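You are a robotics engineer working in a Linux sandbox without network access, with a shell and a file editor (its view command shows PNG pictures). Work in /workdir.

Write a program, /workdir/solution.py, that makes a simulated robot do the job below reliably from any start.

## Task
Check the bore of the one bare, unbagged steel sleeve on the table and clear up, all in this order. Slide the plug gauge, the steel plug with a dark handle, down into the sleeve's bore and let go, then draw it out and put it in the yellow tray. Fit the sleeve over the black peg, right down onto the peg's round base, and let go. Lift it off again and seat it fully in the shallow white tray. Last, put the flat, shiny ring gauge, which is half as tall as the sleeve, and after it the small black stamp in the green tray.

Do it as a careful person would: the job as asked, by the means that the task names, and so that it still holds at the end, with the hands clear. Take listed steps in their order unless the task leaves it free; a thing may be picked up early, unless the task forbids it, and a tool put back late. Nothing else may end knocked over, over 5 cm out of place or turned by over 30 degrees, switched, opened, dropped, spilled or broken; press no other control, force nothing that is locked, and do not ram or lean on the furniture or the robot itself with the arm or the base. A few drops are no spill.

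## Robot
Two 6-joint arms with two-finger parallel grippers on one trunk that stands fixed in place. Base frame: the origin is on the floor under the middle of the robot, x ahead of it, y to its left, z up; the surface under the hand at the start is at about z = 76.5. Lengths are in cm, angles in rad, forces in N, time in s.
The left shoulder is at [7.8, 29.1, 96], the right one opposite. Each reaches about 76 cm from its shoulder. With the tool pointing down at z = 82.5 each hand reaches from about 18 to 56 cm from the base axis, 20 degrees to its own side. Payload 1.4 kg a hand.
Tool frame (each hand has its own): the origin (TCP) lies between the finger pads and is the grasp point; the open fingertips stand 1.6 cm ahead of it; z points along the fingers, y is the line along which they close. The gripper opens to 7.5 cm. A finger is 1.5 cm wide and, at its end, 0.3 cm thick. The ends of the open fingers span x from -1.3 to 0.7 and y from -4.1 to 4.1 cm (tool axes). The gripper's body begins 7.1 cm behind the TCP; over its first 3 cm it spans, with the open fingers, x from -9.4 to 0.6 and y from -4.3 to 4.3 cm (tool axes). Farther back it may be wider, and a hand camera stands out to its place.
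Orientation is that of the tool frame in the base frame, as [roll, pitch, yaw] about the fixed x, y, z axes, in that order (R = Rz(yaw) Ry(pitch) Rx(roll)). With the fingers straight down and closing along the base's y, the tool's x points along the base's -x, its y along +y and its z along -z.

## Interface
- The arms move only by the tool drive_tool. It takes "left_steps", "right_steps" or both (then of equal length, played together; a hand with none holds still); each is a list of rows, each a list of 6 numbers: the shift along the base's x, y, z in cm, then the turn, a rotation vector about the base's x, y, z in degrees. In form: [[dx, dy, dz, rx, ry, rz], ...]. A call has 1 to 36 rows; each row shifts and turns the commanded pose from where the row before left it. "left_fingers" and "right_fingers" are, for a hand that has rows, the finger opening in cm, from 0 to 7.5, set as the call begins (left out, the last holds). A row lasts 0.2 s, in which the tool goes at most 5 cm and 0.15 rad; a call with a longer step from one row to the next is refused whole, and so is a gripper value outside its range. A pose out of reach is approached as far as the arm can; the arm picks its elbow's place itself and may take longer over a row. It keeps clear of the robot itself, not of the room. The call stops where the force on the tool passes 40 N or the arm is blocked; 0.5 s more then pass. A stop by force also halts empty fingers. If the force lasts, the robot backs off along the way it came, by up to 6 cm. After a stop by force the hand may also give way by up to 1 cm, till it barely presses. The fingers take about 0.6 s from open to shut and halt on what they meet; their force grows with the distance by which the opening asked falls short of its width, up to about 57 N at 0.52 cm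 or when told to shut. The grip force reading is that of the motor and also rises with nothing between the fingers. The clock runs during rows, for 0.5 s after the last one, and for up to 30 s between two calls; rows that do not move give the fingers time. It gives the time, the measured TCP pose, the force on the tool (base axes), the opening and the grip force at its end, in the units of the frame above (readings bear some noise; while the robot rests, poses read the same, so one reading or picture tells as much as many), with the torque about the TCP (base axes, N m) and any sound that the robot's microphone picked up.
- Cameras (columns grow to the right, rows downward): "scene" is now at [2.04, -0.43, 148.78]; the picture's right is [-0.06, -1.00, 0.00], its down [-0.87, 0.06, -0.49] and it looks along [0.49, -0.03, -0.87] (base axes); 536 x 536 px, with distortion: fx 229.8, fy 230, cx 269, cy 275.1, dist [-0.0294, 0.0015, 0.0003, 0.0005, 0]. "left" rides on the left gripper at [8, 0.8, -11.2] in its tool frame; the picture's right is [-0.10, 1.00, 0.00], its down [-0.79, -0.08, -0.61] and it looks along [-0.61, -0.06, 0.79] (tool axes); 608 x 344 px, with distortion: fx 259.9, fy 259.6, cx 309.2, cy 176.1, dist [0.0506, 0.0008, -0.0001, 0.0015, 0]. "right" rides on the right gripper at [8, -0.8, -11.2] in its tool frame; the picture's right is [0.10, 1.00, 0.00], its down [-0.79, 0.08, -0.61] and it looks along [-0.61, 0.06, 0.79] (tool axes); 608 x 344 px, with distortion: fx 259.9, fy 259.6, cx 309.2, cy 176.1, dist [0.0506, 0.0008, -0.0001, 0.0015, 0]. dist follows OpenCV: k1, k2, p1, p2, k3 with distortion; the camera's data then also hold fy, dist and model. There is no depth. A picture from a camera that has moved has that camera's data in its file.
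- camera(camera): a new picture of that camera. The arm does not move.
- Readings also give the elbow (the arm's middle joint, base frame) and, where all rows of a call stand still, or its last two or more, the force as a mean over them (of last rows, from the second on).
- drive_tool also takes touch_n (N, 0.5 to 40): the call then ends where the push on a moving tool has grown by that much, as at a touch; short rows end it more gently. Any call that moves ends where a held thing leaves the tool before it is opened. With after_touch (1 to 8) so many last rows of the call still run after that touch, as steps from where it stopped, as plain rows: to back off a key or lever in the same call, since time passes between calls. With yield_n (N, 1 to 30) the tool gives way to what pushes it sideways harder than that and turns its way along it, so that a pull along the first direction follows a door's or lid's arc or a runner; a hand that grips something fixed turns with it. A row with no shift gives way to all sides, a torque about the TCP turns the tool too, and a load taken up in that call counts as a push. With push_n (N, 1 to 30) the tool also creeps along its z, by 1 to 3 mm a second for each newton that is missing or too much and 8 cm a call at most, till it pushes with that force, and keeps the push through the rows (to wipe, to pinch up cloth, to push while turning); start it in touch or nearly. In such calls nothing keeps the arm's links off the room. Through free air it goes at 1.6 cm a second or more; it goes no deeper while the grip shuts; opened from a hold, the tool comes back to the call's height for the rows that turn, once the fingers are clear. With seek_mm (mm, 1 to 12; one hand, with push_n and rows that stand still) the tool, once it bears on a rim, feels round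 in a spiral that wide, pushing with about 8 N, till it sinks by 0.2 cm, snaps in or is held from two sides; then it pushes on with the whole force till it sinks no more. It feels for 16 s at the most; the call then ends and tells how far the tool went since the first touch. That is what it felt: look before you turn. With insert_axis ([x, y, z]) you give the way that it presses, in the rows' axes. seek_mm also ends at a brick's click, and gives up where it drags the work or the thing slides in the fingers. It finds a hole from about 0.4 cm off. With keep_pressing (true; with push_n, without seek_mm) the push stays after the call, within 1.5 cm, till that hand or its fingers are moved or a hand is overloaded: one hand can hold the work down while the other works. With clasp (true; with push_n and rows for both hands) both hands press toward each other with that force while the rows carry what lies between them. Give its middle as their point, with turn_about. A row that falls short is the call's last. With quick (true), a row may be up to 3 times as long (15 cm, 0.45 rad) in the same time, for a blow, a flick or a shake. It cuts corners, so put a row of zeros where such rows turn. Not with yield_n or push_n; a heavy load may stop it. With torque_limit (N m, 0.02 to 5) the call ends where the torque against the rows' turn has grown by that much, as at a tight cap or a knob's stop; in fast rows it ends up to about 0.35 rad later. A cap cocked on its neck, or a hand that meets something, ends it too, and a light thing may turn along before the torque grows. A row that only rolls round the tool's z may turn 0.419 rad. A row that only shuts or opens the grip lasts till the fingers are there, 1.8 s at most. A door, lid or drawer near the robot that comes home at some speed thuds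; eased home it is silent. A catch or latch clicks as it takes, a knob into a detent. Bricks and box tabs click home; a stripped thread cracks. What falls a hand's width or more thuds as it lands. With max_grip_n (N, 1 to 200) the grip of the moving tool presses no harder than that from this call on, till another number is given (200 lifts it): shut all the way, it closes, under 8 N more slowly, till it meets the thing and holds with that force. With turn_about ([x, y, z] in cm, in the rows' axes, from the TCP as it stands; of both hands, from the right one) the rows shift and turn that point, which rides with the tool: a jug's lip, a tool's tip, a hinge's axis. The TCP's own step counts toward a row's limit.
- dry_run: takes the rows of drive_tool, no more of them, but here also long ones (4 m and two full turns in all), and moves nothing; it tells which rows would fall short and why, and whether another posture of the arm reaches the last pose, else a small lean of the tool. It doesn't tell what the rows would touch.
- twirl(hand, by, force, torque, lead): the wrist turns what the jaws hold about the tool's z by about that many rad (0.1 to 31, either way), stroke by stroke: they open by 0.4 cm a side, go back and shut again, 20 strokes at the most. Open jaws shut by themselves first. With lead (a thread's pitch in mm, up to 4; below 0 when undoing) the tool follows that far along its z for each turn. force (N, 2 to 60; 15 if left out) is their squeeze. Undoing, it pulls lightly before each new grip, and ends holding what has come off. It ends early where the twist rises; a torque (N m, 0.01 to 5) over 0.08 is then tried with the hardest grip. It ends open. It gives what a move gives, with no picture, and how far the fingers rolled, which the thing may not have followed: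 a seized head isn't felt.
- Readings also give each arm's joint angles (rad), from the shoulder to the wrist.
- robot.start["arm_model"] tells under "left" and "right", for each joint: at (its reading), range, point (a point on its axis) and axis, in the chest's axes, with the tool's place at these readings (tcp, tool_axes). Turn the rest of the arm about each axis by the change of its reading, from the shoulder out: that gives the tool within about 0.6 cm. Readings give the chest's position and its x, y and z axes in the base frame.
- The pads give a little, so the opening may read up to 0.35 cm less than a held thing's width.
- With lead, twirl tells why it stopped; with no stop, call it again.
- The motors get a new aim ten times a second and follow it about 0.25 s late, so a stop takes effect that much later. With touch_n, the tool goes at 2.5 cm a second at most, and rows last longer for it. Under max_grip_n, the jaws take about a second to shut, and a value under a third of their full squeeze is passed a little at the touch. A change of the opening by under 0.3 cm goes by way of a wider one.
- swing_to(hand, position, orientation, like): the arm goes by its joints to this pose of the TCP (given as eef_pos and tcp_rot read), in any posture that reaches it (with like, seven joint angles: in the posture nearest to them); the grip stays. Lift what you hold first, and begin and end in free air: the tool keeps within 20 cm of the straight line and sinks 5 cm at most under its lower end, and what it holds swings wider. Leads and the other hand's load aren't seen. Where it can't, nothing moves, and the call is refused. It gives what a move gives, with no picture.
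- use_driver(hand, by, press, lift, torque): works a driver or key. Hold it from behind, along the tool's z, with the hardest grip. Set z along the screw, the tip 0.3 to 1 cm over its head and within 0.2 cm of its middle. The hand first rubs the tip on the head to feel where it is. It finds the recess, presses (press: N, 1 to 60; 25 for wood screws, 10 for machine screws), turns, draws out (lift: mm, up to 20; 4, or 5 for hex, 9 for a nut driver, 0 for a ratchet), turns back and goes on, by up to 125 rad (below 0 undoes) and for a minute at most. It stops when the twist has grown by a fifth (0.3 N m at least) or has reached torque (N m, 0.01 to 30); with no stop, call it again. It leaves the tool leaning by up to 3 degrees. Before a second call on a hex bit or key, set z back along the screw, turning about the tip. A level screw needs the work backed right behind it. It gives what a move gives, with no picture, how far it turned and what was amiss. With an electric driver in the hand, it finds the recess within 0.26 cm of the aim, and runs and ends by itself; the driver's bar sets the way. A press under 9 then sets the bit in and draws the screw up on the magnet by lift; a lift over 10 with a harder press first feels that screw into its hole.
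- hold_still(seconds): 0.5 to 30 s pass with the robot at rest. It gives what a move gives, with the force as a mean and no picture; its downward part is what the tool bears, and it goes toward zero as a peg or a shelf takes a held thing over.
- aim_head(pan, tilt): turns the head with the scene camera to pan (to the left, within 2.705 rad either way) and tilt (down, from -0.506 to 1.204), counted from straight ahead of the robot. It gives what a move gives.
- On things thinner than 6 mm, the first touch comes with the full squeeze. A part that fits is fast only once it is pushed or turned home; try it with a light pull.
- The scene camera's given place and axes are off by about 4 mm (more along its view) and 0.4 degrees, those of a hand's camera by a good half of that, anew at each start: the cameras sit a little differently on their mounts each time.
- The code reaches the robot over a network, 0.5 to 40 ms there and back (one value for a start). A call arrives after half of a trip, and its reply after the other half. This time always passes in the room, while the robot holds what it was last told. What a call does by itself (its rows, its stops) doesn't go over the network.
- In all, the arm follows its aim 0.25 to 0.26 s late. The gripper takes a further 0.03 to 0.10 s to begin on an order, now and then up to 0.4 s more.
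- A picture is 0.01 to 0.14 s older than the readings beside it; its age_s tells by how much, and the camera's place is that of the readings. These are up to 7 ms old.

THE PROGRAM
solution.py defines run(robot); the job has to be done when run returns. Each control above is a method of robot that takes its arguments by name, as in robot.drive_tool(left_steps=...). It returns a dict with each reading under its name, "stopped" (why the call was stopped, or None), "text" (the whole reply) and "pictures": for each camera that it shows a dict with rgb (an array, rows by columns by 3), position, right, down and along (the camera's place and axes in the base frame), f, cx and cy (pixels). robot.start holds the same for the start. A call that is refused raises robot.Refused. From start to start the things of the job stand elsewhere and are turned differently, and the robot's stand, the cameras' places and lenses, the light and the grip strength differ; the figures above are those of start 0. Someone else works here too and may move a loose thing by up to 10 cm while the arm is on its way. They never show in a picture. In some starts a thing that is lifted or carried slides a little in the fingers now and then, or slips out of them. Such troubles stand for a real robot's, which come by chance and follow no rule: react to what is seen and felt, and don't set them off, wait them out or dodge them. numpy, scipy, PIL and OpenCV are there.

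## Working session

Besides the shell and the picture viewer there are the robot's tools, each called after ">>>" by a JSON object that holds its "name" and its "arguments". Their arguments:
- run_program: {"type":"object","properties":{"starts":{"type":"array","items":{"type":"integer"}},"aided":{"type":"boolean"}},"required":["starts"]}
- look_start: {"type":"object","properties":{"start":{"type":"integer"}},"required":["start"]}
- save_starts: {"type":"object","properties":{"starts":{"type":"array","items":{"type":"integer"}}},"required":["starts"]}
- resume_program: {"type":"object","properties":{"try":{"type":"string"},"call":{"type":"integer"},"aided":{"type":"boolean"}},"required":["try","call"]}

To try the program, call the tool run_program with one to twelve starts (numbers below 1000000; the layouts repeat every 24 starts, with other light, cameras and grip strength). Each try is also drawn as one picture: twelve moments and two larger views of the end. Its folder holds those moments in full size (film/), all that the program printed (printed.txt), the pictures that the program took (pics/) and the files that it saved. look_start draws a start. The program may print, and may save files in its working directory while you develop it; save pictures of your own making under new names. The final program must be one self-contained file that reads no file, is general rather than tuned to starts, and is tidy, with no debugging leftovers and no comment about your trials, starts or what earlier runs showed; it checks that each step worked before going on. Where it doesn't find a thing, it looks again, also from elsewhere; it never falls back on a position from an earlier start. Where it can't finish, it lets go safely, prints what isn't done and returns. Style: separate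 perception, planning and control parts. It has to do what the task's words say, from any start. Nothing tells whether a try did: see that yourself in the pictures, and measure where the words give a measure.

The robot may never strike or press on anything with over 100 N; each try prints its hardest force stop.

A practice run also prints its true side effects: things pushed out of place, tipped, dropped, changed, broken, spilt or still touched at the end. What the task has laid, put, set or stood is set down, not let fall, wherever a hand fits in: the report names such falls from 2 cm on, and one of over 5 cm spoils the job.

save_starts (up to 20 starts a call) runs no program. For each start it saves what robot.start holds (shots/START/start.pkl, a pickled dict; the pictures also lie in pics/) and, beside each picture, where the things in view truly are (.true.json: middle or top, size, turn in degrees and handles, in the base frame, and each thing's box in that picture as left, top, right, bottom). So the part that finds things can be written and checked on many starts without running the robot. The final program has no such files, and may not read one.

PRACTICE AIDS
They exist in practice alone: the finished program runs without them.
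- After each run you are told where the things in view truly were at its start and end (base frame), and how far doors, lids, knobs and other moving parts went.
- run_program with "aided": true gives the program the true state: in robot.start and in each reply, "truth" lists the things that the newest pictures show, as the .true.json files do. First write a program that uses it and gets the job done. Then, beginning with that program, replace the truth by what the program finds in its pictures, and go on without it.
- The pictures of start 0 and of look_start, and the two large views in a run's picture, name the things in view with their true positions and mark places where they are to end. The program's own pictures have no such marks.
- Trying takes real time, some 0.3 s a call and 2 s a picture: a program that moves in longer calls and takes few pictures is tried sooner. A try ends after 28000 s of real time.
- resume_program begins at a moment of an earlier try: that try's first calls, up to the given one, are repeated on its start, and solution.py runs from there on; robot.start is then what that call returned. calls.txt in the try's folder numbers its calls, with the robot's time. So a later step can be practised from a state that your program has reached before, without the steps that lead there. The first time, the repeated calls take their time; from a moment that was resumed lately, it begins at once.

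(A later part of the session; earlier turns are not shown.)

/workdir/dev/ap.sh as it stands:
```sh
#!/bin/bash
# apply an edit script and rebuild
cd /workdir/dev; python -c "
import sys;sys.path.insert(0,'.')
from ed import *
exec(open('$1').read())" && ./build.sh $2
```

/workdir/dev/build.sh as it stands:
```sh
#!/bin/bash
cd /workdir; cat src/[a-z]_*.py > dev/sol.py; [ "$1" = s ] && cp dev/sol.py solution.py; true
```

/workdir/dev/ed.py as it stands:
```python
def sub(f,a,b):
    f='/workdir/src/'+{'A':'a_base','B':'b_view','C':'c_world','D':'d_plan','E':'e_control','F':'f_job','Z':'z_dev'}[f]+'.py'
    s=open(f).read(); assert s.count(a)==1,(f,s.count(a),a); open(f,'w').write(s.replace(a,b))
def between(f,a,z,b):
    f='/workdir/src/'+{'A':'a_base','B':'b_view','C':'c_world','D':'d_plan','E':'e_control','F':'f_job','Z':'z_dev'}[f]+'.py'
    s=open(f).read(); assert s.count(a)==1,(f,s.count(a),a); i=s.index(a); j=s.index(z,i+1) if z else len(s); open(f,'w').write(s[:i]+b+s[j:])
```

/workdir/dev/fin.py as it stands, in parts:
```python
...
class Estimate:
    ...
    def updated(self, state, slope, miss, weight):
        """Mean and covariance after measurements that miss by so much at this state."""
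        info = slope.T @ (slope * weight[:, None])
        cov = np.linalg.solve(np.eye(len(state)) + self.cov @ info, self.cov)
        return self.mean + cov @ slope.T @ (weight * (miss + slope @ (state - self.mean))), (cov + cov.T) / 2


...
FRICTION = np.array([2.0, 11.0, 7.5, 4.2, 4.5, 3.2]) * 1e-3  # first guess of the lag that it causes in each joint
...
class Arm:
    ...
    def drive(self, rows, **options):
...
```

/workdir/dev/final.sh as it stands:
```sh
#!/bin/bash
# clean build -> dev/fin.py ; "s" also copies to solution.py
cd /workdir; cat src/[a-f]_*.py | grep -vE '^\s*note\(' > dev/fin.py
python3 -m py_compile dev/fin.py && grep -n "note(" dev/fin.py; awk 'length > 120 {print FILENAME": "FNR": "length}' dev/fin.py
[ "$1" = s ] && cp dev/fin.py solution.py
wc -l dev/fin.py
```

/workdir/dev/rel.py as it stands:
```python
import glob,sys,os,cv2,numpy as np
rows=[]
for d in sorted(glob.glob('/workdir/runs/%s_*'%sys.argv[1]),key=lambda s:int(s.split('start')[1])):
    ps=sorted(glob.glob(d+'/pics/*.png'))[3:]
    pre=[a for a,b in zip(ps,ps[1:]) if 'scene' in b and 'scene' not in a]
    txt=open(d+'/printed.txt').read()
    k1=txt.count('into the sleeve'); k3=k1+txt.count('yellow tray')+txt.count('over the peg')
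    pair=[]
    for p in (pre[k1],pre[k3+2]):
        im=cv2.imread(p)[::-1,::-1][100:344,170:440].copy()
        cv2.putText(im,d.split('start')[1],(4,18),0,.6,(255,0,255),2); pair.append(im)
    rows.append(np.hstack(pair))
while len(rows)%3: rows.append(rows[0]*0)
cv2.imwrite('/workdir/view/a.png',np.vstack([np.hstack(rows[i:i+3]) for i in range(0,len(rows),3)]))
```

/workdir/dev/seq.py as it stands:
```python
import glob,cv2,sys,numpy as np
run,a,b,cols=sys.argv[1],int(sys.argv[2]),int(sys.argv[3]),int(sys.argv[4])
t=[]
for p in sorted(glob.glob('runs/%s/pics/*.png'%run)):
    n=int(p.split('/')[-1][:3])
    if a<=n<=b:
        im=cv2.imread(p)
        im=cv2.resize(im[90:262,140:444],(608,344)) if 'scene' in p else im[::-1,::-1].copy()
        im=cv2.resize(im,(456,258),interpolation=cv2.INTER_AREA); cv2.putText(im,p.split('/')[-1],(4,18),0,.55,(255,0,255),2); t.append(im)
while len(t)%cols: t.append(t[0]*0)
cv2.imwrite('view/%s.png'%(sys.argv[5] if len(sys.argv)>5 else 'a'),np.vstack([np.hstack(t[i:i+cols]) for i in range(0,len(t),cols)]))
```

```bash
cd /workdir/dev; cat > /tmp/e3.py <<'EOF'
sub('C', "        self.things[name].askew &= not held\n", "        if held:\n            self.things[name].askew = False\n")
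sub('C', "One that is askew does not stand flat on its host, or does not hang straight in the hand.", "One that is askew does not stand flat on its host, or hangs in the hand in a way not yet seen.")
sub('C', '''    def probes(self, state):
''', '''    def clip(self, key, low, high):
        self.mean[self.slots[key]] = np.clip(self.mean[self.slots[key]], low, high)

    def probes(self, state):
''')
sub('E', "LAG_LIMITS = np.r_[np.full(6, -0.03), np.zeros(6), -np.inf], np.r_[np.full(6, 0.03), 4 * FRICTION, np.inf]\n", "MOST_BIAS, MOST_FRICTION = 0.03, 4 * FRICTION  # more lag than this comes from a touch\n")
between('E', "        mean, self.lag.cov = self.lag.updated(", "    def drive(self", '''        self.lag.mean, self.lag.cov = self.lag.updated(self.lag.mean, terms, miss, weight)
        self.lag.clip("bias", -MOST_BIAS, MOST_BIAS)
        self.lag.clip("friction", 0, MOST_FRICTION)

''')
EOF
./ap.sh /tmp/e3.py; cd ..; dev/final.sh s; python dev/lint.py dev/fin.py; sed -n '/def learn/,/def drive/p' solution.py; cp solution.py dev/old/final_029.py; md5sum solution.py
```

```text
2024 dev/fin.py
unused top ['run']
undefined top side
undefined top part
undefined top words
undefined top name
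undefined top place
    def learn(self, before, sense):
        """Refine the lag from where a free move has come to rest."""
        after = self.world.joints(self.hand)
        travel = min(np.abs(after - before).sum(), 1.0)
        self.lag.loosen("bias", np.full(6, 0.3e-3 + 1.5e-3 * np.sqrt(travel)))
        self.lag.loosen("friction", 0.2 * FRICTION * np.sqrt(travel))
        rub = self.aim - self.aim_for(after, np.zeros(6))
        slid = (sense != 0) & (np.abs(after - before) > CREEP)
        telling = slid | (np.abs(rub) > self.lag.mean[self.lag.slots["friction"]])
        terms = self.lag_terms(after, np.where(slid, sense, np.sign(rub)))
        miss = self.aim - after - terms @ self.lag.mean
        if (np.abs(twist_between(*self.chain.tool_at(np.array([after, after + telling * miss])))) > BLOCKED).any():
            self.forget()
            self.send(self.aim_for(after, np.zeros(6))[None])
            self.rebase()
            raise Stopped("the hand has met something")
        weight = telling / (SCATTER ** 2 + (0.2 * miss) ** 2)
        self.lag.mean, self.lag.cov = self.lag.updated(self.lag.mean, terms, miss, weight)
        self.lag.clip("bias", -MOST_BIAS, MOST_BIAS)
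        self.lag.clip("friction", 0, MOST_FRICTION)

    def drive(self, rows, **options):
800ac70ec21df998d664a50dc1a91a37  solution.py
```

>>> {"name": "run_program", "arguments": {"starts": [128,129,130,131,132,133,134,135,136,137,138,139]}}

```text
start 128: the program ran to its end; ended at 358 s after 254 calls; force stops 0; side effects: none; picture: runs/029_start128/film.png
truly, at the start (base frame, cm): plug gauge middle [48.1, 4.7, 82.0], turned 153.0 degrees; sleeve's bore top [37.7, 14.5, 76.5], turned -145.0 degrees; yellow sample tray top [58.7, 16.3, 76.7], turned 135.0 degrees; bare steel sleeve middle [37.7, 14.5, 78.2], turned -145.0 degrees; base of the gauge peg top [45.3, 26.9, 77.6], turned 135.0 degrees; white to-measure tray top [52.0, 35.7, 76.8], turned 135.0 degrees; 30 mm ring gauge middle [3.3, 53.8, 77.4], turned 175.0 degrees; green bore-ok tray top [27.0, 49.6, 76.7], turned -43.0 degrees; pre-inked inspection stamp middle [25.0, 35.2, 79.9], turned -131.0 degrees; green bore-ok tray middle [27.0, 49.6, 78.2], turned -43.0 degrees; black bore gauge peg middle [45.3, 26.9, 79.4], turned 135.0 degrees; white to-measure tray middle [52.0, 35.7, 77.5], turned 135.0 degrees; bagged steel sleeve middle [35.7, 65.4, 78.5], turned 175.0 degrees
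truly, at the end (base frame, cm): plug gauge middle [59.9, 15.1, 82.4], turned 175.0 degrees; sleeve's bore top [51.0, 36.7, 76.9], turned -67.0 degrees; yellow sample tray top [58.7, 16.3, 76.7], turned 135.0 degrees; bare steel sleeve middle [51.0, 36.7, 78.6], turned -67.0 degrees; base of the gauge peg top [45.2, 26.9, 77.6], turned 135.0 degrees; white to-measure tray top [52.0, 35.7, 76.8], turned 135.0 degrees; 30 mm ring gauge middle [24.7, 51.8, 77.8], turned 87.0 degrees; green bore-ok tray top [27.0, 49.6, 76.7], turned -43.0 degrees; pre-inked inspection stamp middle [30.3, 46.5, 80.3], turned -133.0 degrees; green bore-ok tray middle [27.0, 49.6, 78.2], turned -43.0 degrees; bagged steel sleeve middle [35.7, 65.4, 78.5], turned 175.0 degrees; milky bag middle [34.5, 66.8, 76.7]; milky bag middle [35.4, 66.3, 76.6]; light blue rag middle [15.0, 80.4, 77.4], its own corners [[20.2, 82.3, 76.8], [13.6, 91.8, 76.8], [3.6, 80.1, 76.8], [14.1, 68.2, 76.9]], 79% lying open

start 129: the program ran to its end; ended at 478 s after 337 calls; force stops 0; side effects: none; picture: runs/029_start129/film.png
truly, at the start (base frame, cm): plug gauge middle [40.2, -20.8, 82.0], turned 78.0 degrees; sleeve's bore top [38.8, -8.3, 76.5], turned -141.0 degrees; yellow sample tray top [58.0, -25.0, 76.7], turned 90.0 degrees; bare steel sleeve middle [38.8, -8.3, 78.2], turned -141.0 degrees; base of the gauge peg top [56.0, -8.0, 77.6], turned 90.0 degrees; white to-measure tray top [67.0, -6.5, 76.8], turned 90.0 degrees; 30 mm ring gauge middle [47.3, 33.4, 77.4], turned 96.0 degrees; green bore-ok tray top [59.1, 20.7, 76.7], turned 88.0 degrees; pre-inked inspection stamp middle [43.9, 9.5, 79.9], turned 134.0 degrees; lid middle [55.0, -72.0, 101.3],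 turned 90.0 degrees; green bore-ok tray middle [59.1, 20.7, 78.2], turned 88.0 degrees; green water bottle middle [55.0, -72.0, 89.1], turned 90.0 degrees; black bore gauge peg middle [56.0, -8.0, 79.4], turned 90.0 degrees
truly, at the end (base frame, cm): plug gauge middle [58.1, -29.5, 82.4], turned 63.0 degrees; sleeve's bore top [67.0, -10.5, 76.9], turned -125.0 degrees; yellow sample tray top [58.0, -25.0, 76.7], turned 90.0 degrees; bare steel sleeve middle [67.0, -10.5, 78.6], turned -125.0 degrees; base of the gauge peg top [56.0, -8.0, 77.6], turned 90.0 degrees; white to-measure tray top [67.0, -6.5, 76.8], turned 90.0 degrees; 30 mm ring gauge middle [59.0, 17.5, 77.8], turned 84.0 degrees; green bore-ok tray top [59.1, 20.7, 76.7], turned 88.0 degrees; pre-inked inspection stamp middle [59.0, 25.3, 80.3], turned 179.0 degrees; lid middle [55.0, -72.0, 101.3], turned 90.0 degrees
Trying to slide the plug gauge into the sleeve: the plug has slid in the fingers.
Trying to put the plug gauge in the yellow tray: the plug has slid in the fingers.
Trying to seat the sleeve in the white tray: the sleeve has slipped out of the fingers.
Trying to put the ring gauge in the green tray: the ring has been moved.

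start 130: the program ran to its end; ended at 419 s after 293 calls; force stops 0; side effects: none; picture: runs/029_start130/film.png
truly, at the start (base frame, cm): plug gauge middle [42.2, -31.6, 82.0], turned -108.0 degrees; sleeve's bore top [40.2, -0.6, 76.5], turned 1.0 degrees; yellow sample tray top [53.0, -25.0, 76.7], turned 90.0 degrees; bare steel sleeve middle [40.2, -0.6, 78.2], turned 1.0 degrees; base of the gauge peg top [51.0, -8.0, 77.6], turned 90.0 degrees; white to-measure tray top [62.0, -6.5, 76.8], turned 90.0 degrees; 30 mm ring gauge middle [35.8, 28.3, 77.4], turned 121.0 degrees; pre-inked inspection stamp middle [48.6, 5.4, 79.9], turned 73.0 degrees; yellow sample tray middle [53.0, -25.0, 78.2], turned 90.0 degrees; black bore gauge peg middle [51.0, -8.0, 79.4], turned 90.0 degrees; bagged steel sleeve middle [70.3, -34.5, 78.3], turned 34.0 degrees; bagged steel sleeve middle [71.3, -26.5, 78.3], turned 112.0 degrees; bagged steel sleeve middle [69.0, -42.5, 78.3], turned 53.0 degrees; white to-measure tray middle [62.0, -6.5, 77.5], turned 90.0 degrees; bagged steel sleeve middle [71.3, -18.9, 78.3], turned -172.0 degrees; bagged steel sleeve middle [77.5, -30.5, 78.3], turned -129.0 degrees
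truly, at the end (base frame, cm): plug gauge middle [53.2, -29.5, 82.4], turned -109.0 degrees; sleeve's bore top [62.2, -10.7, 76.9], turned 16.0 degrees; yellow sample tray top [53.0, -25.0, 76.7], turned 90.0 degrees; bare steel sleeve middle [62.2, -10.7, 78.6], turned 16.0 degrees; base of the gauge peg top [50.9, -8.0, 77.6], turned 89.0 degrees; white to-measure tray top [62.0, -6.5, 76.8], turned 90.0 degrees; 30 mm ring gauge middle [50.4, 33.6, 77.8], turned 130.0 degrees; green bore-ok tray top [51.0, 30.5, 76.7], turned 107.0 degrees; pre-inked inspection stamp middle [52.2, 26.2, 80.3], turned -163.0 degrees; lid middle [50.0, -72.0, 101.3], turned 90.0 degrees; green water bottle middle [50.0, -72.0, 89.1], turned 90.0 degrees
Trying to slide the plug gauge into the sleeve: the plug has slid in the fingers.

start 131: the program ran to its end; ended at 381 s after 267 calls; force stops 0; side effects: none; picture: runs/029_start131/film.png
truly, at the start (base frame, cm): plug gauge middle [46.8, -24.7, 82.0], turned -78.0 degrees; sleeve's bore top [43.5, -1.4, 76.5], turned -83.0 degrees; yellow sample tray top [58.0, -25.0, 76.7], turned 90.0 degrees; bare steel sleeve middle [43.5, -1.4, 78.2], turned -83.0 degrees; base of the gauge peg top [56.0, -8.0, 77.6], turned 90.0 degrees; white to-measure tray top [67.0, -6.5, 76.8], turned 90.0 degrees; 30 mm ring gauge middle [44.7, 31.0, 77.4], turned -110.0 degrees; green bore-ok tray top [59.0, 22.0, 76.7], turned 90.0 degrees; pre-inked inspection stamp middle [51.9, 4.1, 79.9], turned 53.0 degrees; lid middle [55.0, -72.0, 101.3], turned 90.0 degrees; green water bottle middle [55.0, -72.0, 89.1], turned 90.0 degrees; green bore-ok tray middle [59.0, 22.0, 78.2], turned 90.0 degrees; black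 bore gauge peg middle [56.0, -8.0, 79.4], turned 90.0 degrees
truly, at the end (base frame, cm): plug gauge middle [58.1, -29.6, 82.4], turned -84.0 degrees; sleeve's bore top [67.1, -10.4, 76.9], turned -75.0 degrees; yellow sample tray top [58.0, -25.0, 76.7], turned 90.0 degrees; bare steel sleeve middle [67.1, -10.4, 78.6], turned -75.0 degrees; base of the gauge peg top [56.0, -8.0, 77.6], turned 90.0 degrees; white to-measure tray top [67.0, -6.5, 76.8], turned 90.0 degrees; 30 mm ring gauge middle [58.9, 18.7, 77.8], turned -118.0 degrees; green bore-ok tray top [59.0, 22.0, 76.7], turned 90.0 degrees; pre-inked inspection stamp middle [58.9, 26.8, 80.3], turned 38.0 degrees; lid middle [55.0, -72.0, 101.3], turned 90.0 degrees

start 132: the program ran to its end; ended at 364 s after 253 calls; force stops 0; side effects: none; picture: runs/029_start132/film.png
truly, at the start (base frame, cm): plug gauge middle [44.3, -22.5, 82.0], turned 50.0 degrees; sleeve's bore top [33.4, -6.8, 76.5], turned -114.0 degrees; yellow sample tray top [40.6, -38.1, 76.7], turned -173.0 degrees; bare steel sleeve middle [33.4, -6.8, 78.2], turned -114.0 degrees; base of the gauge peg top [46.0, -13.0, 77.6], turned 90.0 degrees; white to-measure tray top [57.0, -11.5, 76.8], turned 90.0 degrees; 30 mm ring gauge middle [31.2, 31.5, 77.4], turned 17.0 degrees; green bore-ok tray top [49.7, 16.7, 76.7], turned -86.0 degrees; pre-inked inspection stamp middle [32.9, 12.6, 79.9], turned -158.0 degrees; yellow sample tray middle [40.6, -38.1, 78.2], turned -173.0 degrees; green bore-ok tray middle [49.7, 16.7, 78.2], turned -86.0 degrees; green water bottle middle [45.0, -77.0, 89.1], turned 90.0 degrees; black bore gauge peg middle [46.0, -13.0, 79.4], turned 90.0 degrees
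truly, at the end (base frame, cm): plug gauge middle [44.9, -37.4, 82.4], turned 27.0 degrees; sleeve's bore top [57.6, -14.2, 76.9], turned -127.0 degrees; yellow sample tray top [40.6, -38.1, 76.7], turned -173.0 degrees; bare steel sleeve middle [57.6, -14.2, 78.6], turned -127.0 degrees; base of the gauge peg top [46.1, -12.7, 77.6], turned 88.0 degrees; white to-measure tray top [57.0, -11.5, 76.8], turned 90.0 degrees; 30 mm ring gauge middle [49.5, 19.9, 77.8], turned 7.0 degrees; green bore-ok tray top [49.7, 16.7, 76.7], turned -86.0 degrees; pre-inked inspection stamp middle [50.0, 12.1, 80.3], turned -176.0 degrees; yellow sample tray middle [40.6, -38.1, 78.2], turned -173.0 degrees; green water bottle middle [45.0, -77.0, 89.1], turned 90.0 degrees

start 133: the program ran to its end; ended at 436 s after 307 calls; force stops 0; side effects: none; picture: runs/029_start133/film.png
truly, at the start (base frame, cm): plug gauge middle [39.9, -17.3, 82.0], turned 176.0 degrees; sleeve's bore top [30.4, -12.0, 76.5], turned -29.0 degrees; yellow sample tray top [40.8, -32.2, 76.7], turned -174.0 degrees; bare steel sleeve middle [30.4, -12.0, 78.2], turned -29.0 degrees; base of the gauge peg top [46.0, -8.0, 77.6], turned 90.0 degrees; white to-measure tray top [57.0, -6.5, 76.8], turned 90.0 degrees; 30 mm ring gauge middle [30.2, 29.4, 77.4], turned -12.0 degrees; green bore-ok tray top [48.8, 17.9, 76.7], turned -80.0 degrees; pre-inked inspection stamp middle [27.0, 16.2, 79.9], turned 71.0 degrees; lid middle [45.0, -72.0, 101.3], turned 90.0 degrees; green bore-ok tray middle [48.8, 17.9, 78.2], turned -80.0 degrees; yellow sample tray middle [40.8, -32.2, 78.2], turned -174.0 degrees; green water bottle middle [45.0, -72.0, 89.1], turned 90.0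 degrees; black bore gauge peg middle [46.0, -8.0, 79.4], turned 90.0 degrees; white to-measure tray middle [57.0, -6.5, 77.5], turned 90.0 degrees
truly, at the end (base frame, cm): plug gauge middle [36.3, -32.5, 82.4], turned 152.0 degrees; sleeve's bore top [57.6, -8.9, 76.9], turned -54.0 degrees; yellow sample tray top [40.8, -32.2, 76.7], turned -174.0 degrees; bare steel sleeve middle [57.6, -8.9, 78.6], turned -54.0 degrees; base of the gauge peg top [46.0, -8.0, 77.6], turned 90.0 degrees; white to-measure tray top [57.0, -6.5, 76.8], turned 90.0 degrees; 30 mm ring gauge middle [49.3, 14.8, 77.8], turned 26.0 degrees; green bore-ok tray top [48.8, 17.9, 76.7], turned -80.0 degrees; pre-inked inspection stamp middle [48.2, 22.3, 80.3], turned -171.0 degrees; green water bottle middle [45.0, -72.0, 89.1], turned 90.0 degrees; yellow sample tray middle [40.8, -32.2, 78.2], turned -174.0 degrees
Trying to put the ring gauge in the green tray: the green tray is not where it was.

start 134: the program ran to its end; ended at 372 s after 245 calls; force stops 0; side effects: none; picture: runs/029_start134/film.png
truly, at the start (base frame, cm): plug gauge middle [27.4, -16.6, 82.0], turned -19.0 degrees; sleeve's bore top [35.6, -5.9, 76.5], turned -177.0 degrees; yellow sample tray top [43.8, -28.9, 76.7], turned -108.0 degrees; bare steel sleeve middle [35.6, -5.9, 78.2], turned -177.0 degrees; base of the gauge peg top [46.0, -8.0, 77.6], turned 90.0 degrees; white to-measure tray top [57.0, -6.5, 76.8], turned 90.0 degrees; 30 mm ring gauge middle [36.0, 20.8, 77.4], turned 153.0 degrees; green bore-ok tray top [48.9, 19.2, 76.7], turned -97.0 degrees; pre-inked inspection stamp middle [28.3, 11.3, 79.9], turned 111.0 degrees; green bore-ok tray middle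 [48.9, 19.2, 78.2], turned -97.0 degrees; black bore gauge peg middle [46.0, -8.0, 79.4], turned 90.0 degrees; yellow sample tray middle [43.8, -28.9, 78.2], turned -108.0 degrees; white to-measure tray middle [57.0, -6.5, 77.5], turned 90.0 degrees
truly, at the end (base frame, cm): plug gauge middle [43.4, -30.2, 82.4], turned -50.0 degrees; sleeve's bore top [58.0, -8.9, 76.9], turned -175.0 degrees; yellow sample tray top [43.8, -28.9, 76.7], turned -108.0 degrees; bare steel sleeve middle [58.0, -8.9, 78.6], turned -175.0 degrees; base of the gauge peg top [46.0, -8.0, 77.6], turned 90.0 degrees; white to-measure tray top [57.0, -6.5, 76.8], turned 90.0 degrees; 30 mm ring gauge middle [49.6, 22.2, 77.8], turned 161.0 degrees; green bore-ok tray top [48.9, 19.2, 76.7], turned -97.0 degrees; pre-inked inspection stamp middle [48.3, 14.8, 80.3], turned 174.0 degrees; lid middle [45.0, -72.0, 101.3], turned 90.0 degrees; green water bottle middle [45.0, -72.0, 89.1], turned 90.0 degrees; yellow sample tray middle [43.8, -28.9, 78.2], turned -108.0 degrees

start 135: the program ran to its end; ended at 408 s after 293 calls; force stops 0; side effects: none; picture: runs/029_start135/film.png
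truly, at the start (base frame, cm): plug gauge middle [43.3, -24.9, 82.0], turned 64.0 degrees; sleeve's bore top [42.9, 4.3, 76.5], turned -33.0 degrees; yellow sample tray top [54.9, -22.7, 76.7], turned 99.0 degrees; bare steel sleeve middle [42.9, 4.3, 78.2], turned -33.0 degrees; base of the gauge peg top [56.0, -3.0, 77.6], turned 90.0 degrees; white to-measure tray top [67.0, -1.5, 76.8], turned 90.0 degrees; 30 mm ring gauge middle [46.5, 33.5, 77.4], turned -175.0 degrees; green bore-ok tray top [60.1, 19.5, 76.7], turned 95.0 degrees; pre-inked inspection stamp middle [37.9, 25.7, 79.9], turned 97.0 degrees; lid middle [55.0, -67.0, 101.3], turned 90.0 degrees; green water bottle middle [55.0, -67.0, 89.1], turned 90.0 degrees; black bore gauge peg middle [56.0, -3.0, 79.4], turned 90.0 degrees; yellow sample tray middle [54.9, -22.7, 78.2], turned 99.0 degrees; green bore-ok tray middle [60.1, 19.5, 78.2], turned 95.0 degrees
truly, at the end (base frame, cm): plug gauge middle [55.6, -25.7, 82.4], turned 73.0 degrees; sleeve's bore top [67.0, -5.5, 76.9], turned -64.0 degrees; yellow sample tray top [54.9, -22.7, 76.7], turned 99.0 degrees; bare steel sleeve middle [67.0, -5.5, 78.6], turned -64.0 degrees; base of the gauge peg top [55.9, -3.1, 77.6], turned 90.0 degrees; white to-measure tray top [67.0, -1.5, 76.8], turned 90.0 degrees; 30 mm ring gauge middle [59.9, 22.8, 77.8], turned -163.0 degrees; green bore-ok tray top [60.1, 19.5, 76.7], turned 95.0 degrees; pre-inked inspection stamp middle [59.7, 15.0, 80.3], turned 177.0 degrees; lid middle [55.0, -67.0, 101.3], turned 90.0 degrees
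Trying to slide the plug gauge into the sleeve: the plug has slipped out of the fingers.
Trying to put the stamp in the green tray: the stamp has slid in the fingers.

start 136: the program ran to its end; ended at 415 s after 282 calls; force stops 0; side effects: none; picture: runs/029_start136/film.png
truly, at the start (base frame, cm): plug gauge middle [32.9, -18.7, 82.0], turned -59.0 degrees; sleeve's bore top [33.4, -1.1, 76.5], turned -95.0 degrees; yellow sample tray top [53.0, -30.6, 76.7], turned 98.0 degrees; bare steel sleeve middle [33.4, -1.1, 78.2], turned -95.0 degrees; base of the gauge peg top [51.0, -8.0, 77.6], turned 90.0 degrees; white to-measure tray top [62.0, -6.5, 76.8], turned 90.0 degrees; 30 mm ring gauge middle [46.0, 38.1, 77.4], turned 179.0 degrees; green bore-ok tray top [50.4, 22.8, 76.7], turned 90.0 degrees; pre-inked inspection stamp middle [45.9, 3.8, 79.9], turned -42.0 degrees; green bore-ok tray middle [50.4, 22.8, 78.2], turned 90.0 degrees; black bore gauge peg middle [51.0, -8.0, 79.4], turned 90.0 degrees; yellow sample tray middle [53.0, -30.6, 78.2], turned 98.0 degrees
truly, at the end (base frame, cm): plug gauge middle [53.2, -30.7, 82.4], turned -81.0 degrees; sleeve's bore top [61.9, -9.3, 76.9], turned -114.0 degrees; yellow sample tray top [53.0, -30.6, 76.7], turned 98.0 degrees; bare steel sleeve middle [61.9, -9.3, 78.6], turned -114.0 degrees; base of the gauge peg top [51.0, -8.0, 77.6], turned 90.0 degrees; white to-measure tray top [62.0, -6.5, 76.8], turned 90.0 degrees; 30 mm ring gauge middle [50.3, 26.0, 77.8], turned 117.0 degrees; green bore-ok tray top [50.4, 22.8, 76.7], turned 90.0 degrees; pre-inked inspection stamp middle [50.3, 18.3, 80.3], turned 0.0 degrees; green water bottle middle [50.0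, -72.0, 89.1], turned 90.0 degrees

start 137: the program ran to its end; ended at 408 s after 281 calls; force stops 0; side effects: none; picture: runs/029_start137/film.png
truly, at the start (base frame, cm): plug gauge middle [39.0, -11.5, 82.0], turned -110.0 degrees; sleeve's bore top [45.2, 4.5, 76.5], turned -179.0 degrees; yellow sample tray top [49.4, -28.7, 76.7], turned -85.0 degrees; bare steel sleeve middle [45.2, 4.5, 78.2], turned -179.0 degrees; base of the gauge peg top [51.0, -8.0, 77.6], turned 90.0 degrees; white to-measure tray top [62.0, -6.5, 76.8], turned 90.0 degrees; 30 mm ring gauge middle [43.3, 38.0, 77.4], turned 1.0 degrees; green bore-ok tray top [52.5, 22.8, 76.7], turned 106.0 degrees; pre-inked inspection stamp middle [38.9, 20.4, 79.9], turned -147.0 degrees; yellow sample tray middle [49.4, -28.7, 78.2], turned -85.0 degrees; black bore gauge peg middle [51.0, -8.0, 79.4], turned 90.0 degrees; bagged steel sleeve middle [70.3, -34.5, 78.3], turned 34.0 degrees; bagged steel sleeve middle [71.3, -26.5, 78.3], turned 112.0 degrees; bagged steel sleeve middle [69.0, -42.5, 78.3], turned 53.0 degrees; white to-measure tray middle [62.0, -6.5, 77.5], turned 90.0 degrees; bagged steel sleeve middle [71.3, -18.9, 78.3], turned -172.0 degrees
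truly, at the end (base frame, cm): plug gauge middle [49.5, -30.1, 82.4], turned -138.0 degrees; sleeve's bore top [62.4, -6.2, 76.9], turned -177.0 degrees; yellow sample tray top [49.4, -28.7, 76.7], turned -85.0 degrees; bare steel sleeve middle [62.4, -6.2, 78.6], turned -177.0 degrees; base of the gauge peg top [51.0, -8.0, 77.6], turned 90.0 degrees; white to-measure tray top [62.0, -6.5, 76.8], turned 90.0 degrees; 30 mm ring gauge middle [51.7, 26.0, 77.8], turned -19.0 degrees; green bore-ok tray top [52.5, 22.8, 76.7], turned 106.0 degrees; pre-inked inspection stamp middle [53.6, 18.4, 80.3], turned -171.0 degrees; lid middle [50.0, -72.0, 101.3], turned 90.0 degrees; green water bottle middle [50.0, -72.0, 89.1], turned 90.0 degrees
Trying to seat the sleeve in the white tray: the sleeve has slipped out of the fingers.

start 138: the program ran to its end; ended at 350 s after 243 calls; force stops 0; side effects: none; picture: runs/029_start138/film.png
truly, at the start (base frame, cm): plug gauge middle [49.0, -22.9, 82.0], turned -38.0 degrees; sleeve's bore top [35.8, -13.4, 76.5], turned 75.0 degrees; yellow sample tray top [44.6, -35.3, 76.7], turned -168.0 degrees; bare steel sleeve middle [35.8, -13.4, 78.2], turned 75.0 degrees; base of the gauge peg top [51.0, -8.0, 77.6], turned 90.0 degrees; white to-measure tray top [62.0, -6.5, 76.8], turned 90.0 degrees; 30 mm ring gauge middle [34.8, 29.6, 77.4], turned -43.0 degrees; green bore-ok tray top [54.0, 22.0, 76.7], turned 90.0 degrees; pre-inked inspection stamp middle [32.9, 8.1, 79.9], turned 160.0 degrees; yellow sample tray middle [44.6, -35.3, 78.2], turned -168.0 degrees; lid middle [50.0, -72.0, 101.3], turned 90.0 degrees; green water bottle middle [50.0, -72.0, 89.1], turned 90.0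 degrees; black bore gauge peg middle [51.0, -8.0, 79.4], turned 90.0 degrees; green bore-ok tray middle [54.0, 22.0, 78.2], turned 90.0 degrees
truly, at the end (base frame, cm): plug gauge middle [41.7, -35.9, 82.4], turned -56.0 degrees; sleeve's bore top [62.4, -9.1, 76.9], turned 81.0 degrees; yellow sample tray top [44.6, -35.3, 76.7], turned -168.0 degrees; bare steel sleeve middle [62.4, -9.1, 78.6], turned 81.0 degrees; base of the gauge peg top [51.0, -8.0, 77.6], turned 90.0 degrees; white to-measure tray top [62.0, -6.5, 76.8], turned 90.0 degrees; 30 mm ring gauge middle [54.5, 25.2, 77.8], turned -51.0 degrees; green bore-ok tray top [54.0, 22.0, 76.7], turned 90.0 degrees; pre-inked inspection stamp middle [53.8, 17.4, 80.3], turned -180.0 degrees; yellow sample tray middle [44.6, -35.3, 78.2], turned -168.0 degrees; green water bottle middle [50.0, -72.0, 89.1], turned 90.0 degrees

start 139: the program ran to its end; ended at 376 s after 254 calls; force stops 0; side effects: none; picture: runs/029_start139/film.png
truly, at the start (base frame, cm): plug gauge middle [36.8, -15.1, 82.0], turned -167.0 degrees; sleeve's bore top [33.5, -6.3, 76.5], turned -163.0 degrees; yellow sample tray top [46.4, -34.1, 76.7], turned -18.0 degrees; bare steel sleeve middle [33.5, -6.3, 78.2], turned -163.0 degrees; base of the gauge peg top [51.0, -8.0, 77.6], turned 90.0 degrees; white to-measure tray top [62.0, -6.5, 76.8], turned 90.0 degrees; 30 mm ring gauge middle [38.6, 12.6, 77.4], turned -42.0 degrees; pre-inked inspection stamp middle [45.7, 3.8, 79.9], turned 144.0 degrees; lid middle [50.0, -72.0, 101.3], turned 90.0 degrees; yellow sample tray middle [46.4, -34.1, 78.2], turned -18.0 degrees; green water bottle middle [50.0, -72.0, 89.1], turned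 90.0 degrees; black bore gauge peg middle [51.0, -8.0, 79.4], turned 90.0 degrees; green bore-ok tray middle [52.3, 22.6, 78.2], turned 83.0 degrees
truly, at the end (base frame, cm): plug gauge middle [42.2, -32.7, 82.4], turned 167.0 degrees; sleeve's bore top [61.7, -9.5, 76.9], turned -173.0 degrees; yellow sample tray top [46.4, -34.1, 76.7], turned -18.0 degrees; bare steel sleeve middle [61.7, -9.5, 78.6], turned -173.0 degrees; base of the gauge peg top [51.0, -8.0, 77.6], turned 90.0 degrees; white to-measure tray top [62.0, -6.5, 76.8], turned 90.0 degrees; 30 mm ring gauge middle [52.8, 25.8, 77.8], turned -54.0 degrees; green bore-ok tray top [52.3, 22.6, 76.7], turned 82.0 degrees; pre-inked inspection stamp middle [51.5, 18.1, 80.3], turned 173.0 degrees; lid middle [50.0, -72.0, 101.3], turned 90.0 degrees; green water bottle middle [50.0, -72.0, 89.1], turned 90.0 degrees; yellow sample tray middle [46.4, -34.1, 78.2], turned -18.0 degrees
Trying to put the ring gauge in the green tray: the ring has been moved.
```

```bash
cd /workdir; md5sum solution.py dev/old/final_029.py; python dev/rel.py 029; cat dev/rel3.py; ls runs/029_start133/pics | tr '\n' ' ' | sed 's/\.json//g; s/\.png//g' | tr ' ' '\n' | uniq | tail -62 | tr '\n' ' '
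```

```text
800ac70ec21df998d664a50dc1a91a37  solution.py
800ac70ec21df998d664a50dc1a91a37  dev/old/final_029.py
import glob,cv2,sys,numpy as np
def tile(p):
    im=cv2.imread(p)[::-1,::-1][80:344,144:464].copy(); cv2.putText(im,p.split('/')[-1],(4,18),0,.55,(255,0,255),2); return im
ps=sorted(glob.glob('runs/%s/pics/*.png'%sys.argv[1]))[3:]
print(' '.join(p.split('/')[-1][:5] for p in ps))
t=[tile(a) for a,b in zip(ps,ps[1:]) if 'scene' in b and 'scene' not in a]
while len(t)%5: t.append(t[0]*0)
cv2.imwrite('view/a.png',np.vstack([np.hstack(t[i:i+5]) for i in range(0,len(t),5)]))
181_right 183_right 187_right 192_right 193_scene 196_left 199_left 203_left 206_left 210_left 213_left 215_left 217_left 219_left 221_left 223_left 225_left 227_left 228_scene 230_left 232_left 234_left 236_left 238_left 240_left 242_left 245_left 248_left 253_left 254_scene 256_scene 258_left 262_left 266_left 271_left 273_left 275_left 277_left 279_left 280_left 282_left 284_left 288_left 293_left 294_scene 296_left 301_left 303_left 308_left 310_left 312_left 314_left 316_left 318_left 320_left 323_left 324_left 327_left 330_left 333_left 338_left 341_scene 
```

View /workdir/view/a.png

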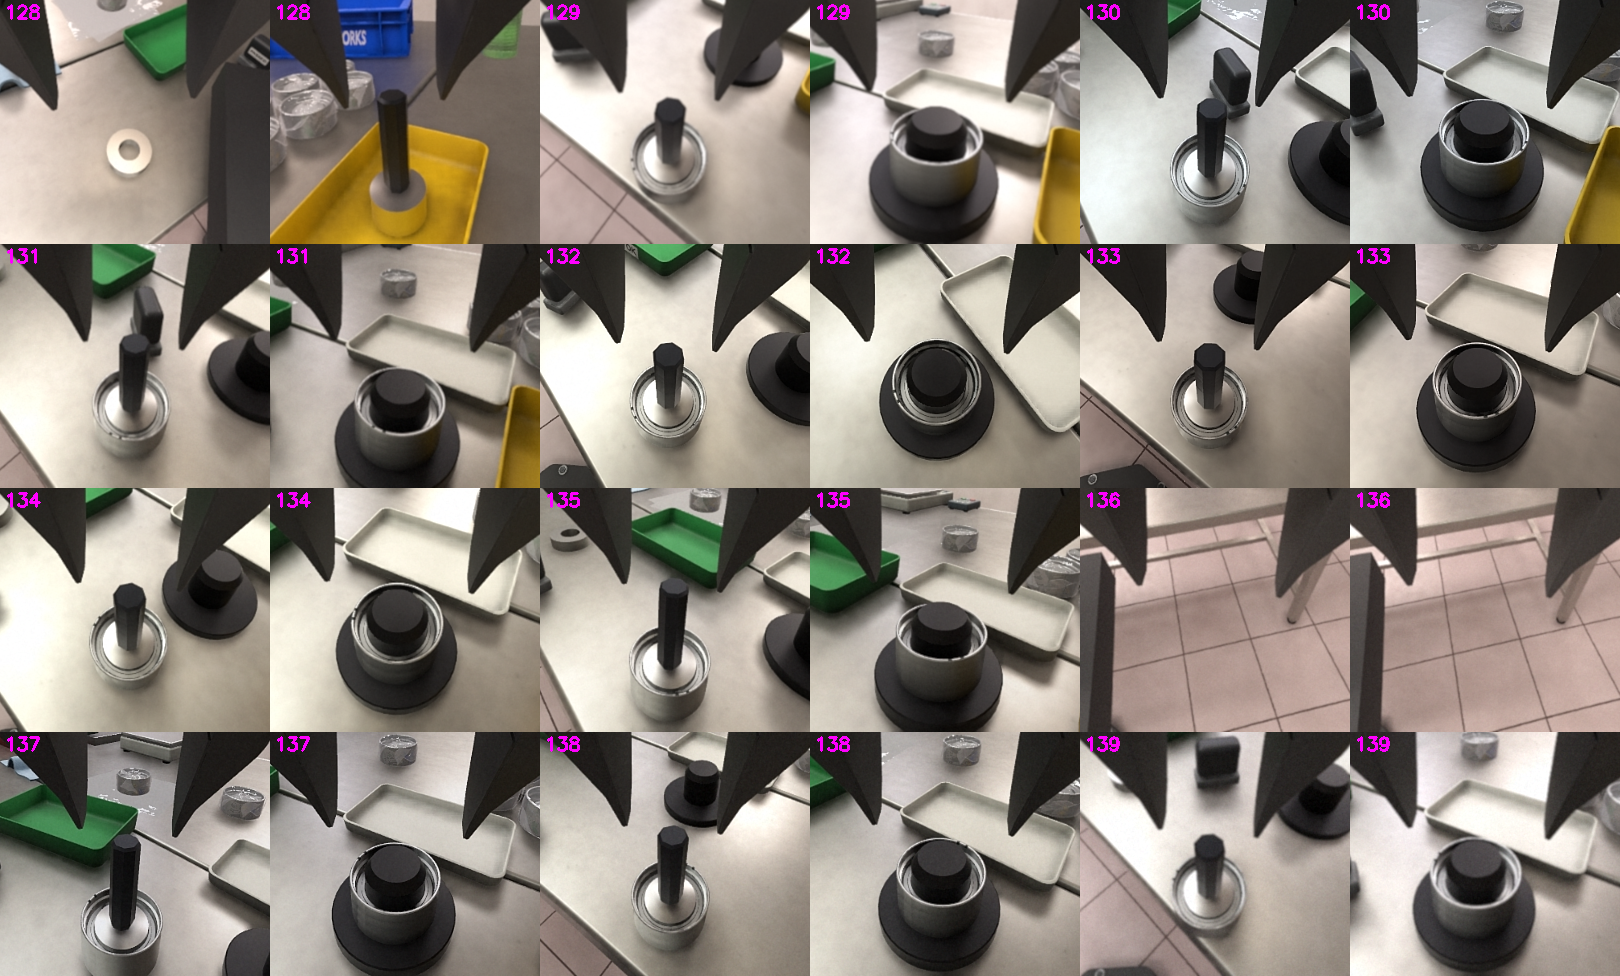

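```bash
cd /workdir; python dev/rel3.py 029_start128 >/dev/null; cp view/a.png view/b.png; python dev/rel3.py 029_start136 | cut -c1-400; python - <<'EOF'
import cv2,numpy as np
a,b=cv2.imread('view/b.png'),cv2.imread('view/a.png'); cv2.imwrite('view/b.png',np.vstack([a,b]))
EOF
python dev/seq.py 029_start133 210 256 4 c
```

```text
006_s 007_s 008_s 014_s 015_l 016_r 021_s 022_l 023_r 027_s 028_l 029_r 036_s 037_l 038_s 042_r 046_r 048_r 050_r 055_r 058_r 060_r 062_r 065_r 067_r 069_r 070_r 073_r 075_r 081_r 087_r 088_s 090_r 093_r 095_r 101_r 103_r 105_r 108_r 110_r 112_r 114_r 117_r 119_r 121_r 123_r 125_r 128_r 130_r 133_r 136_r 142_r 143_s 146_r 149_r 152_r 156_r 159_r 161_r 164_r 166_r 168_r 170_r 171_r 173_r 179_r 185_
```

View /workdir/view/b.png

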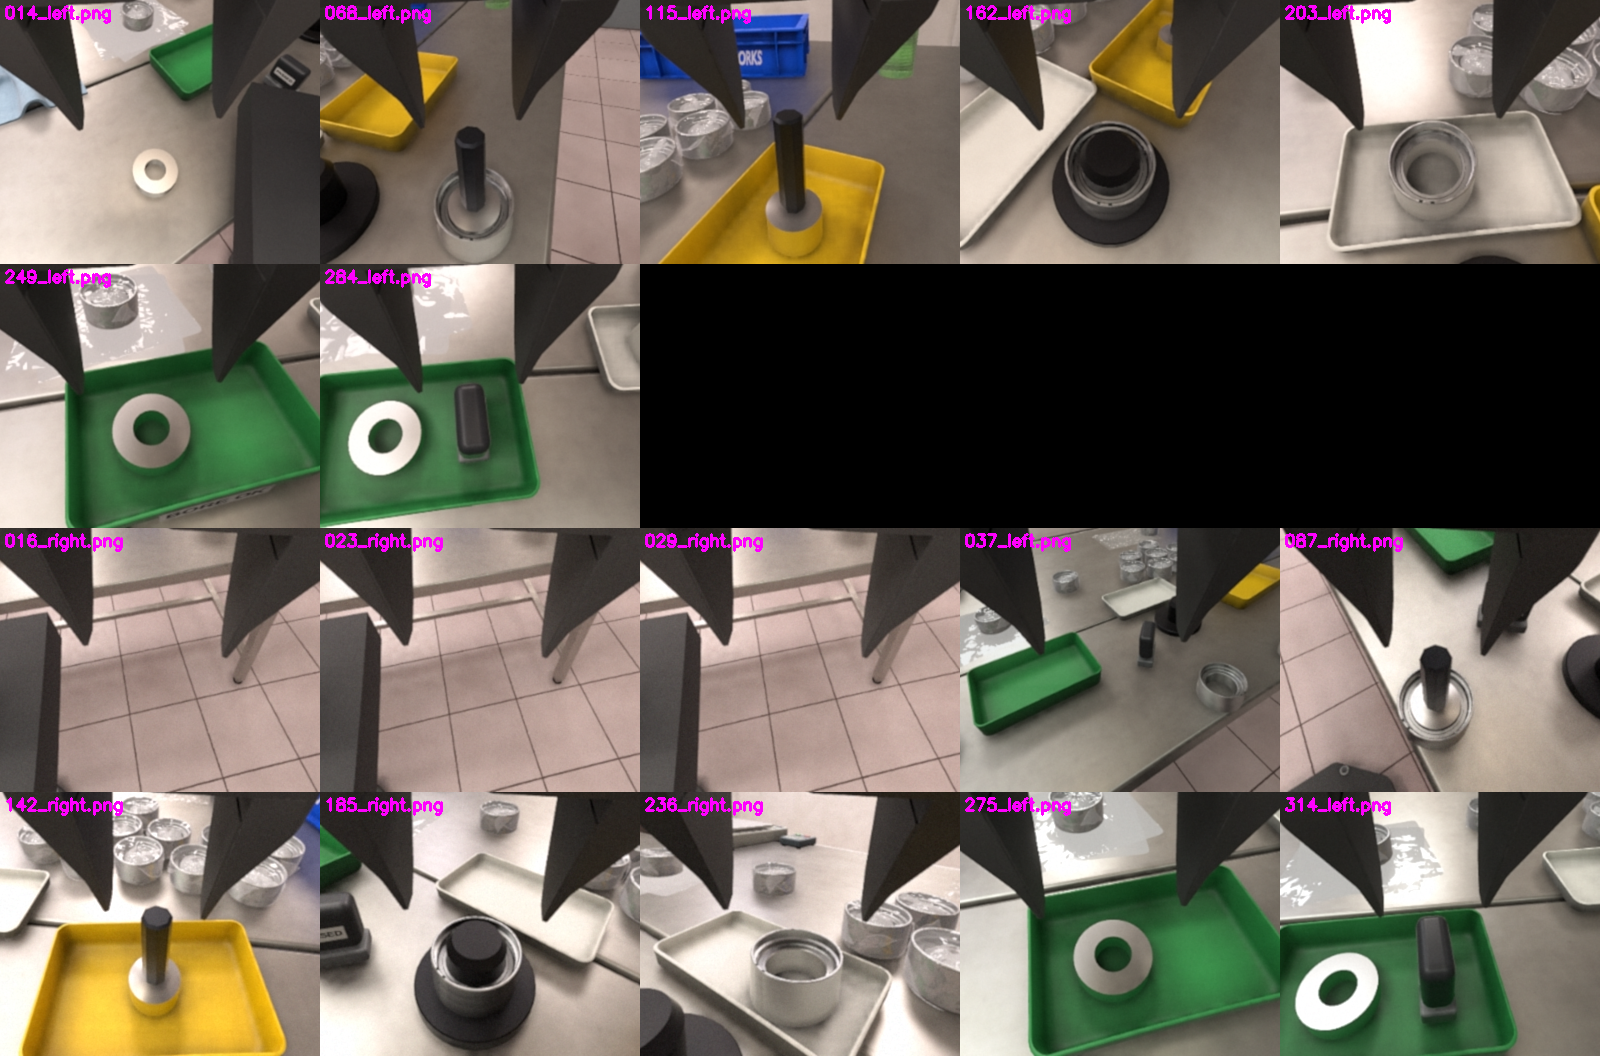

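View /workdir/view/c.png

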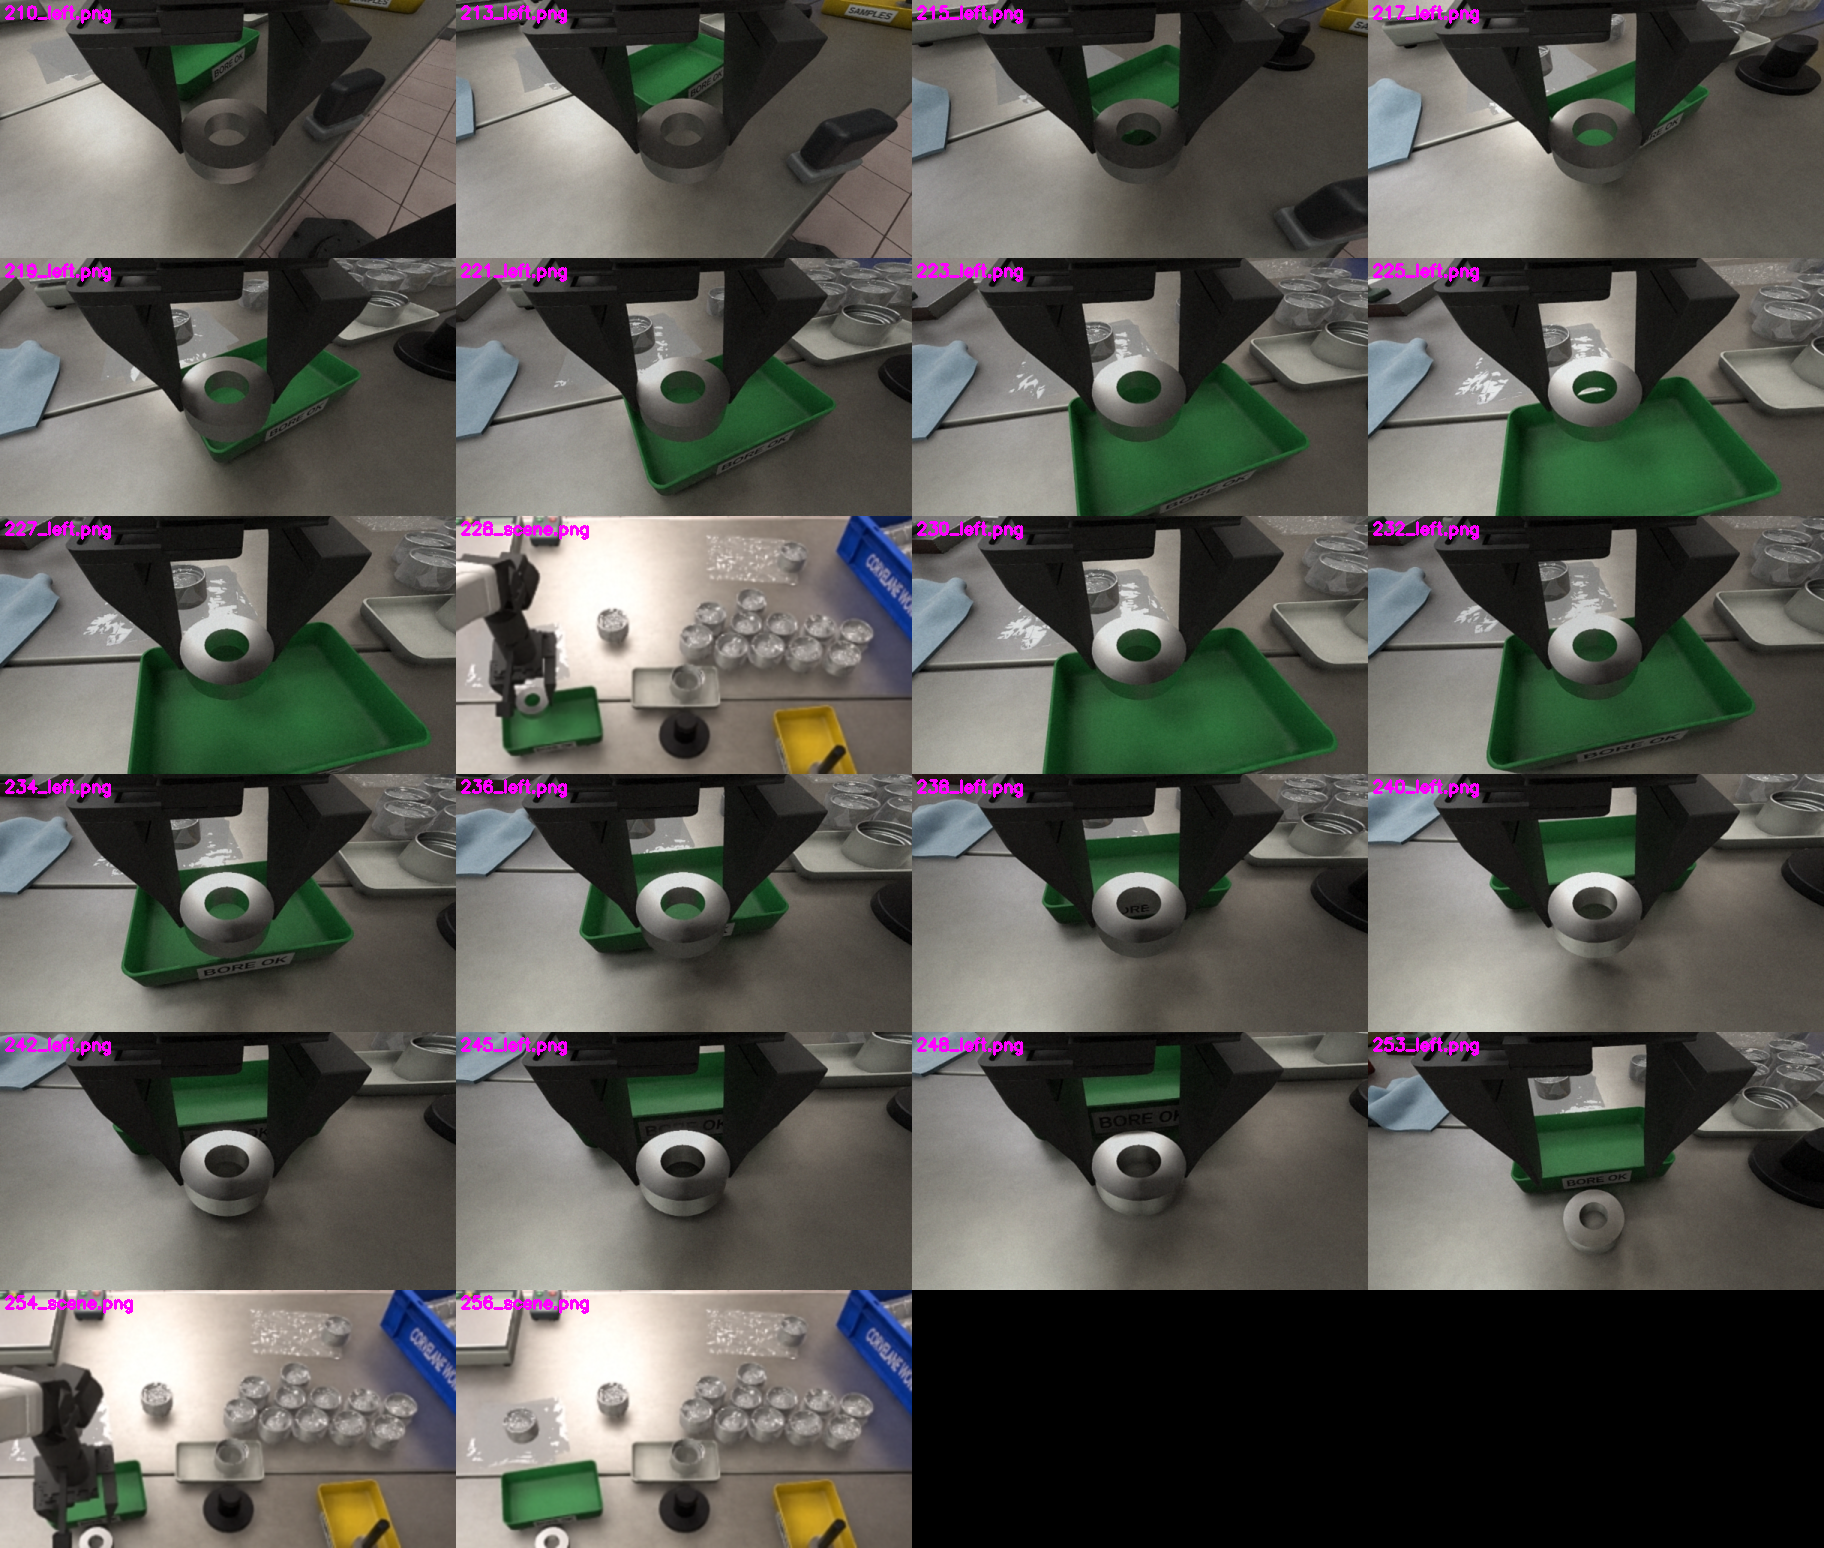

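```bash
cd /workdir; dev/build.sh s
```

```text
(no output)
```

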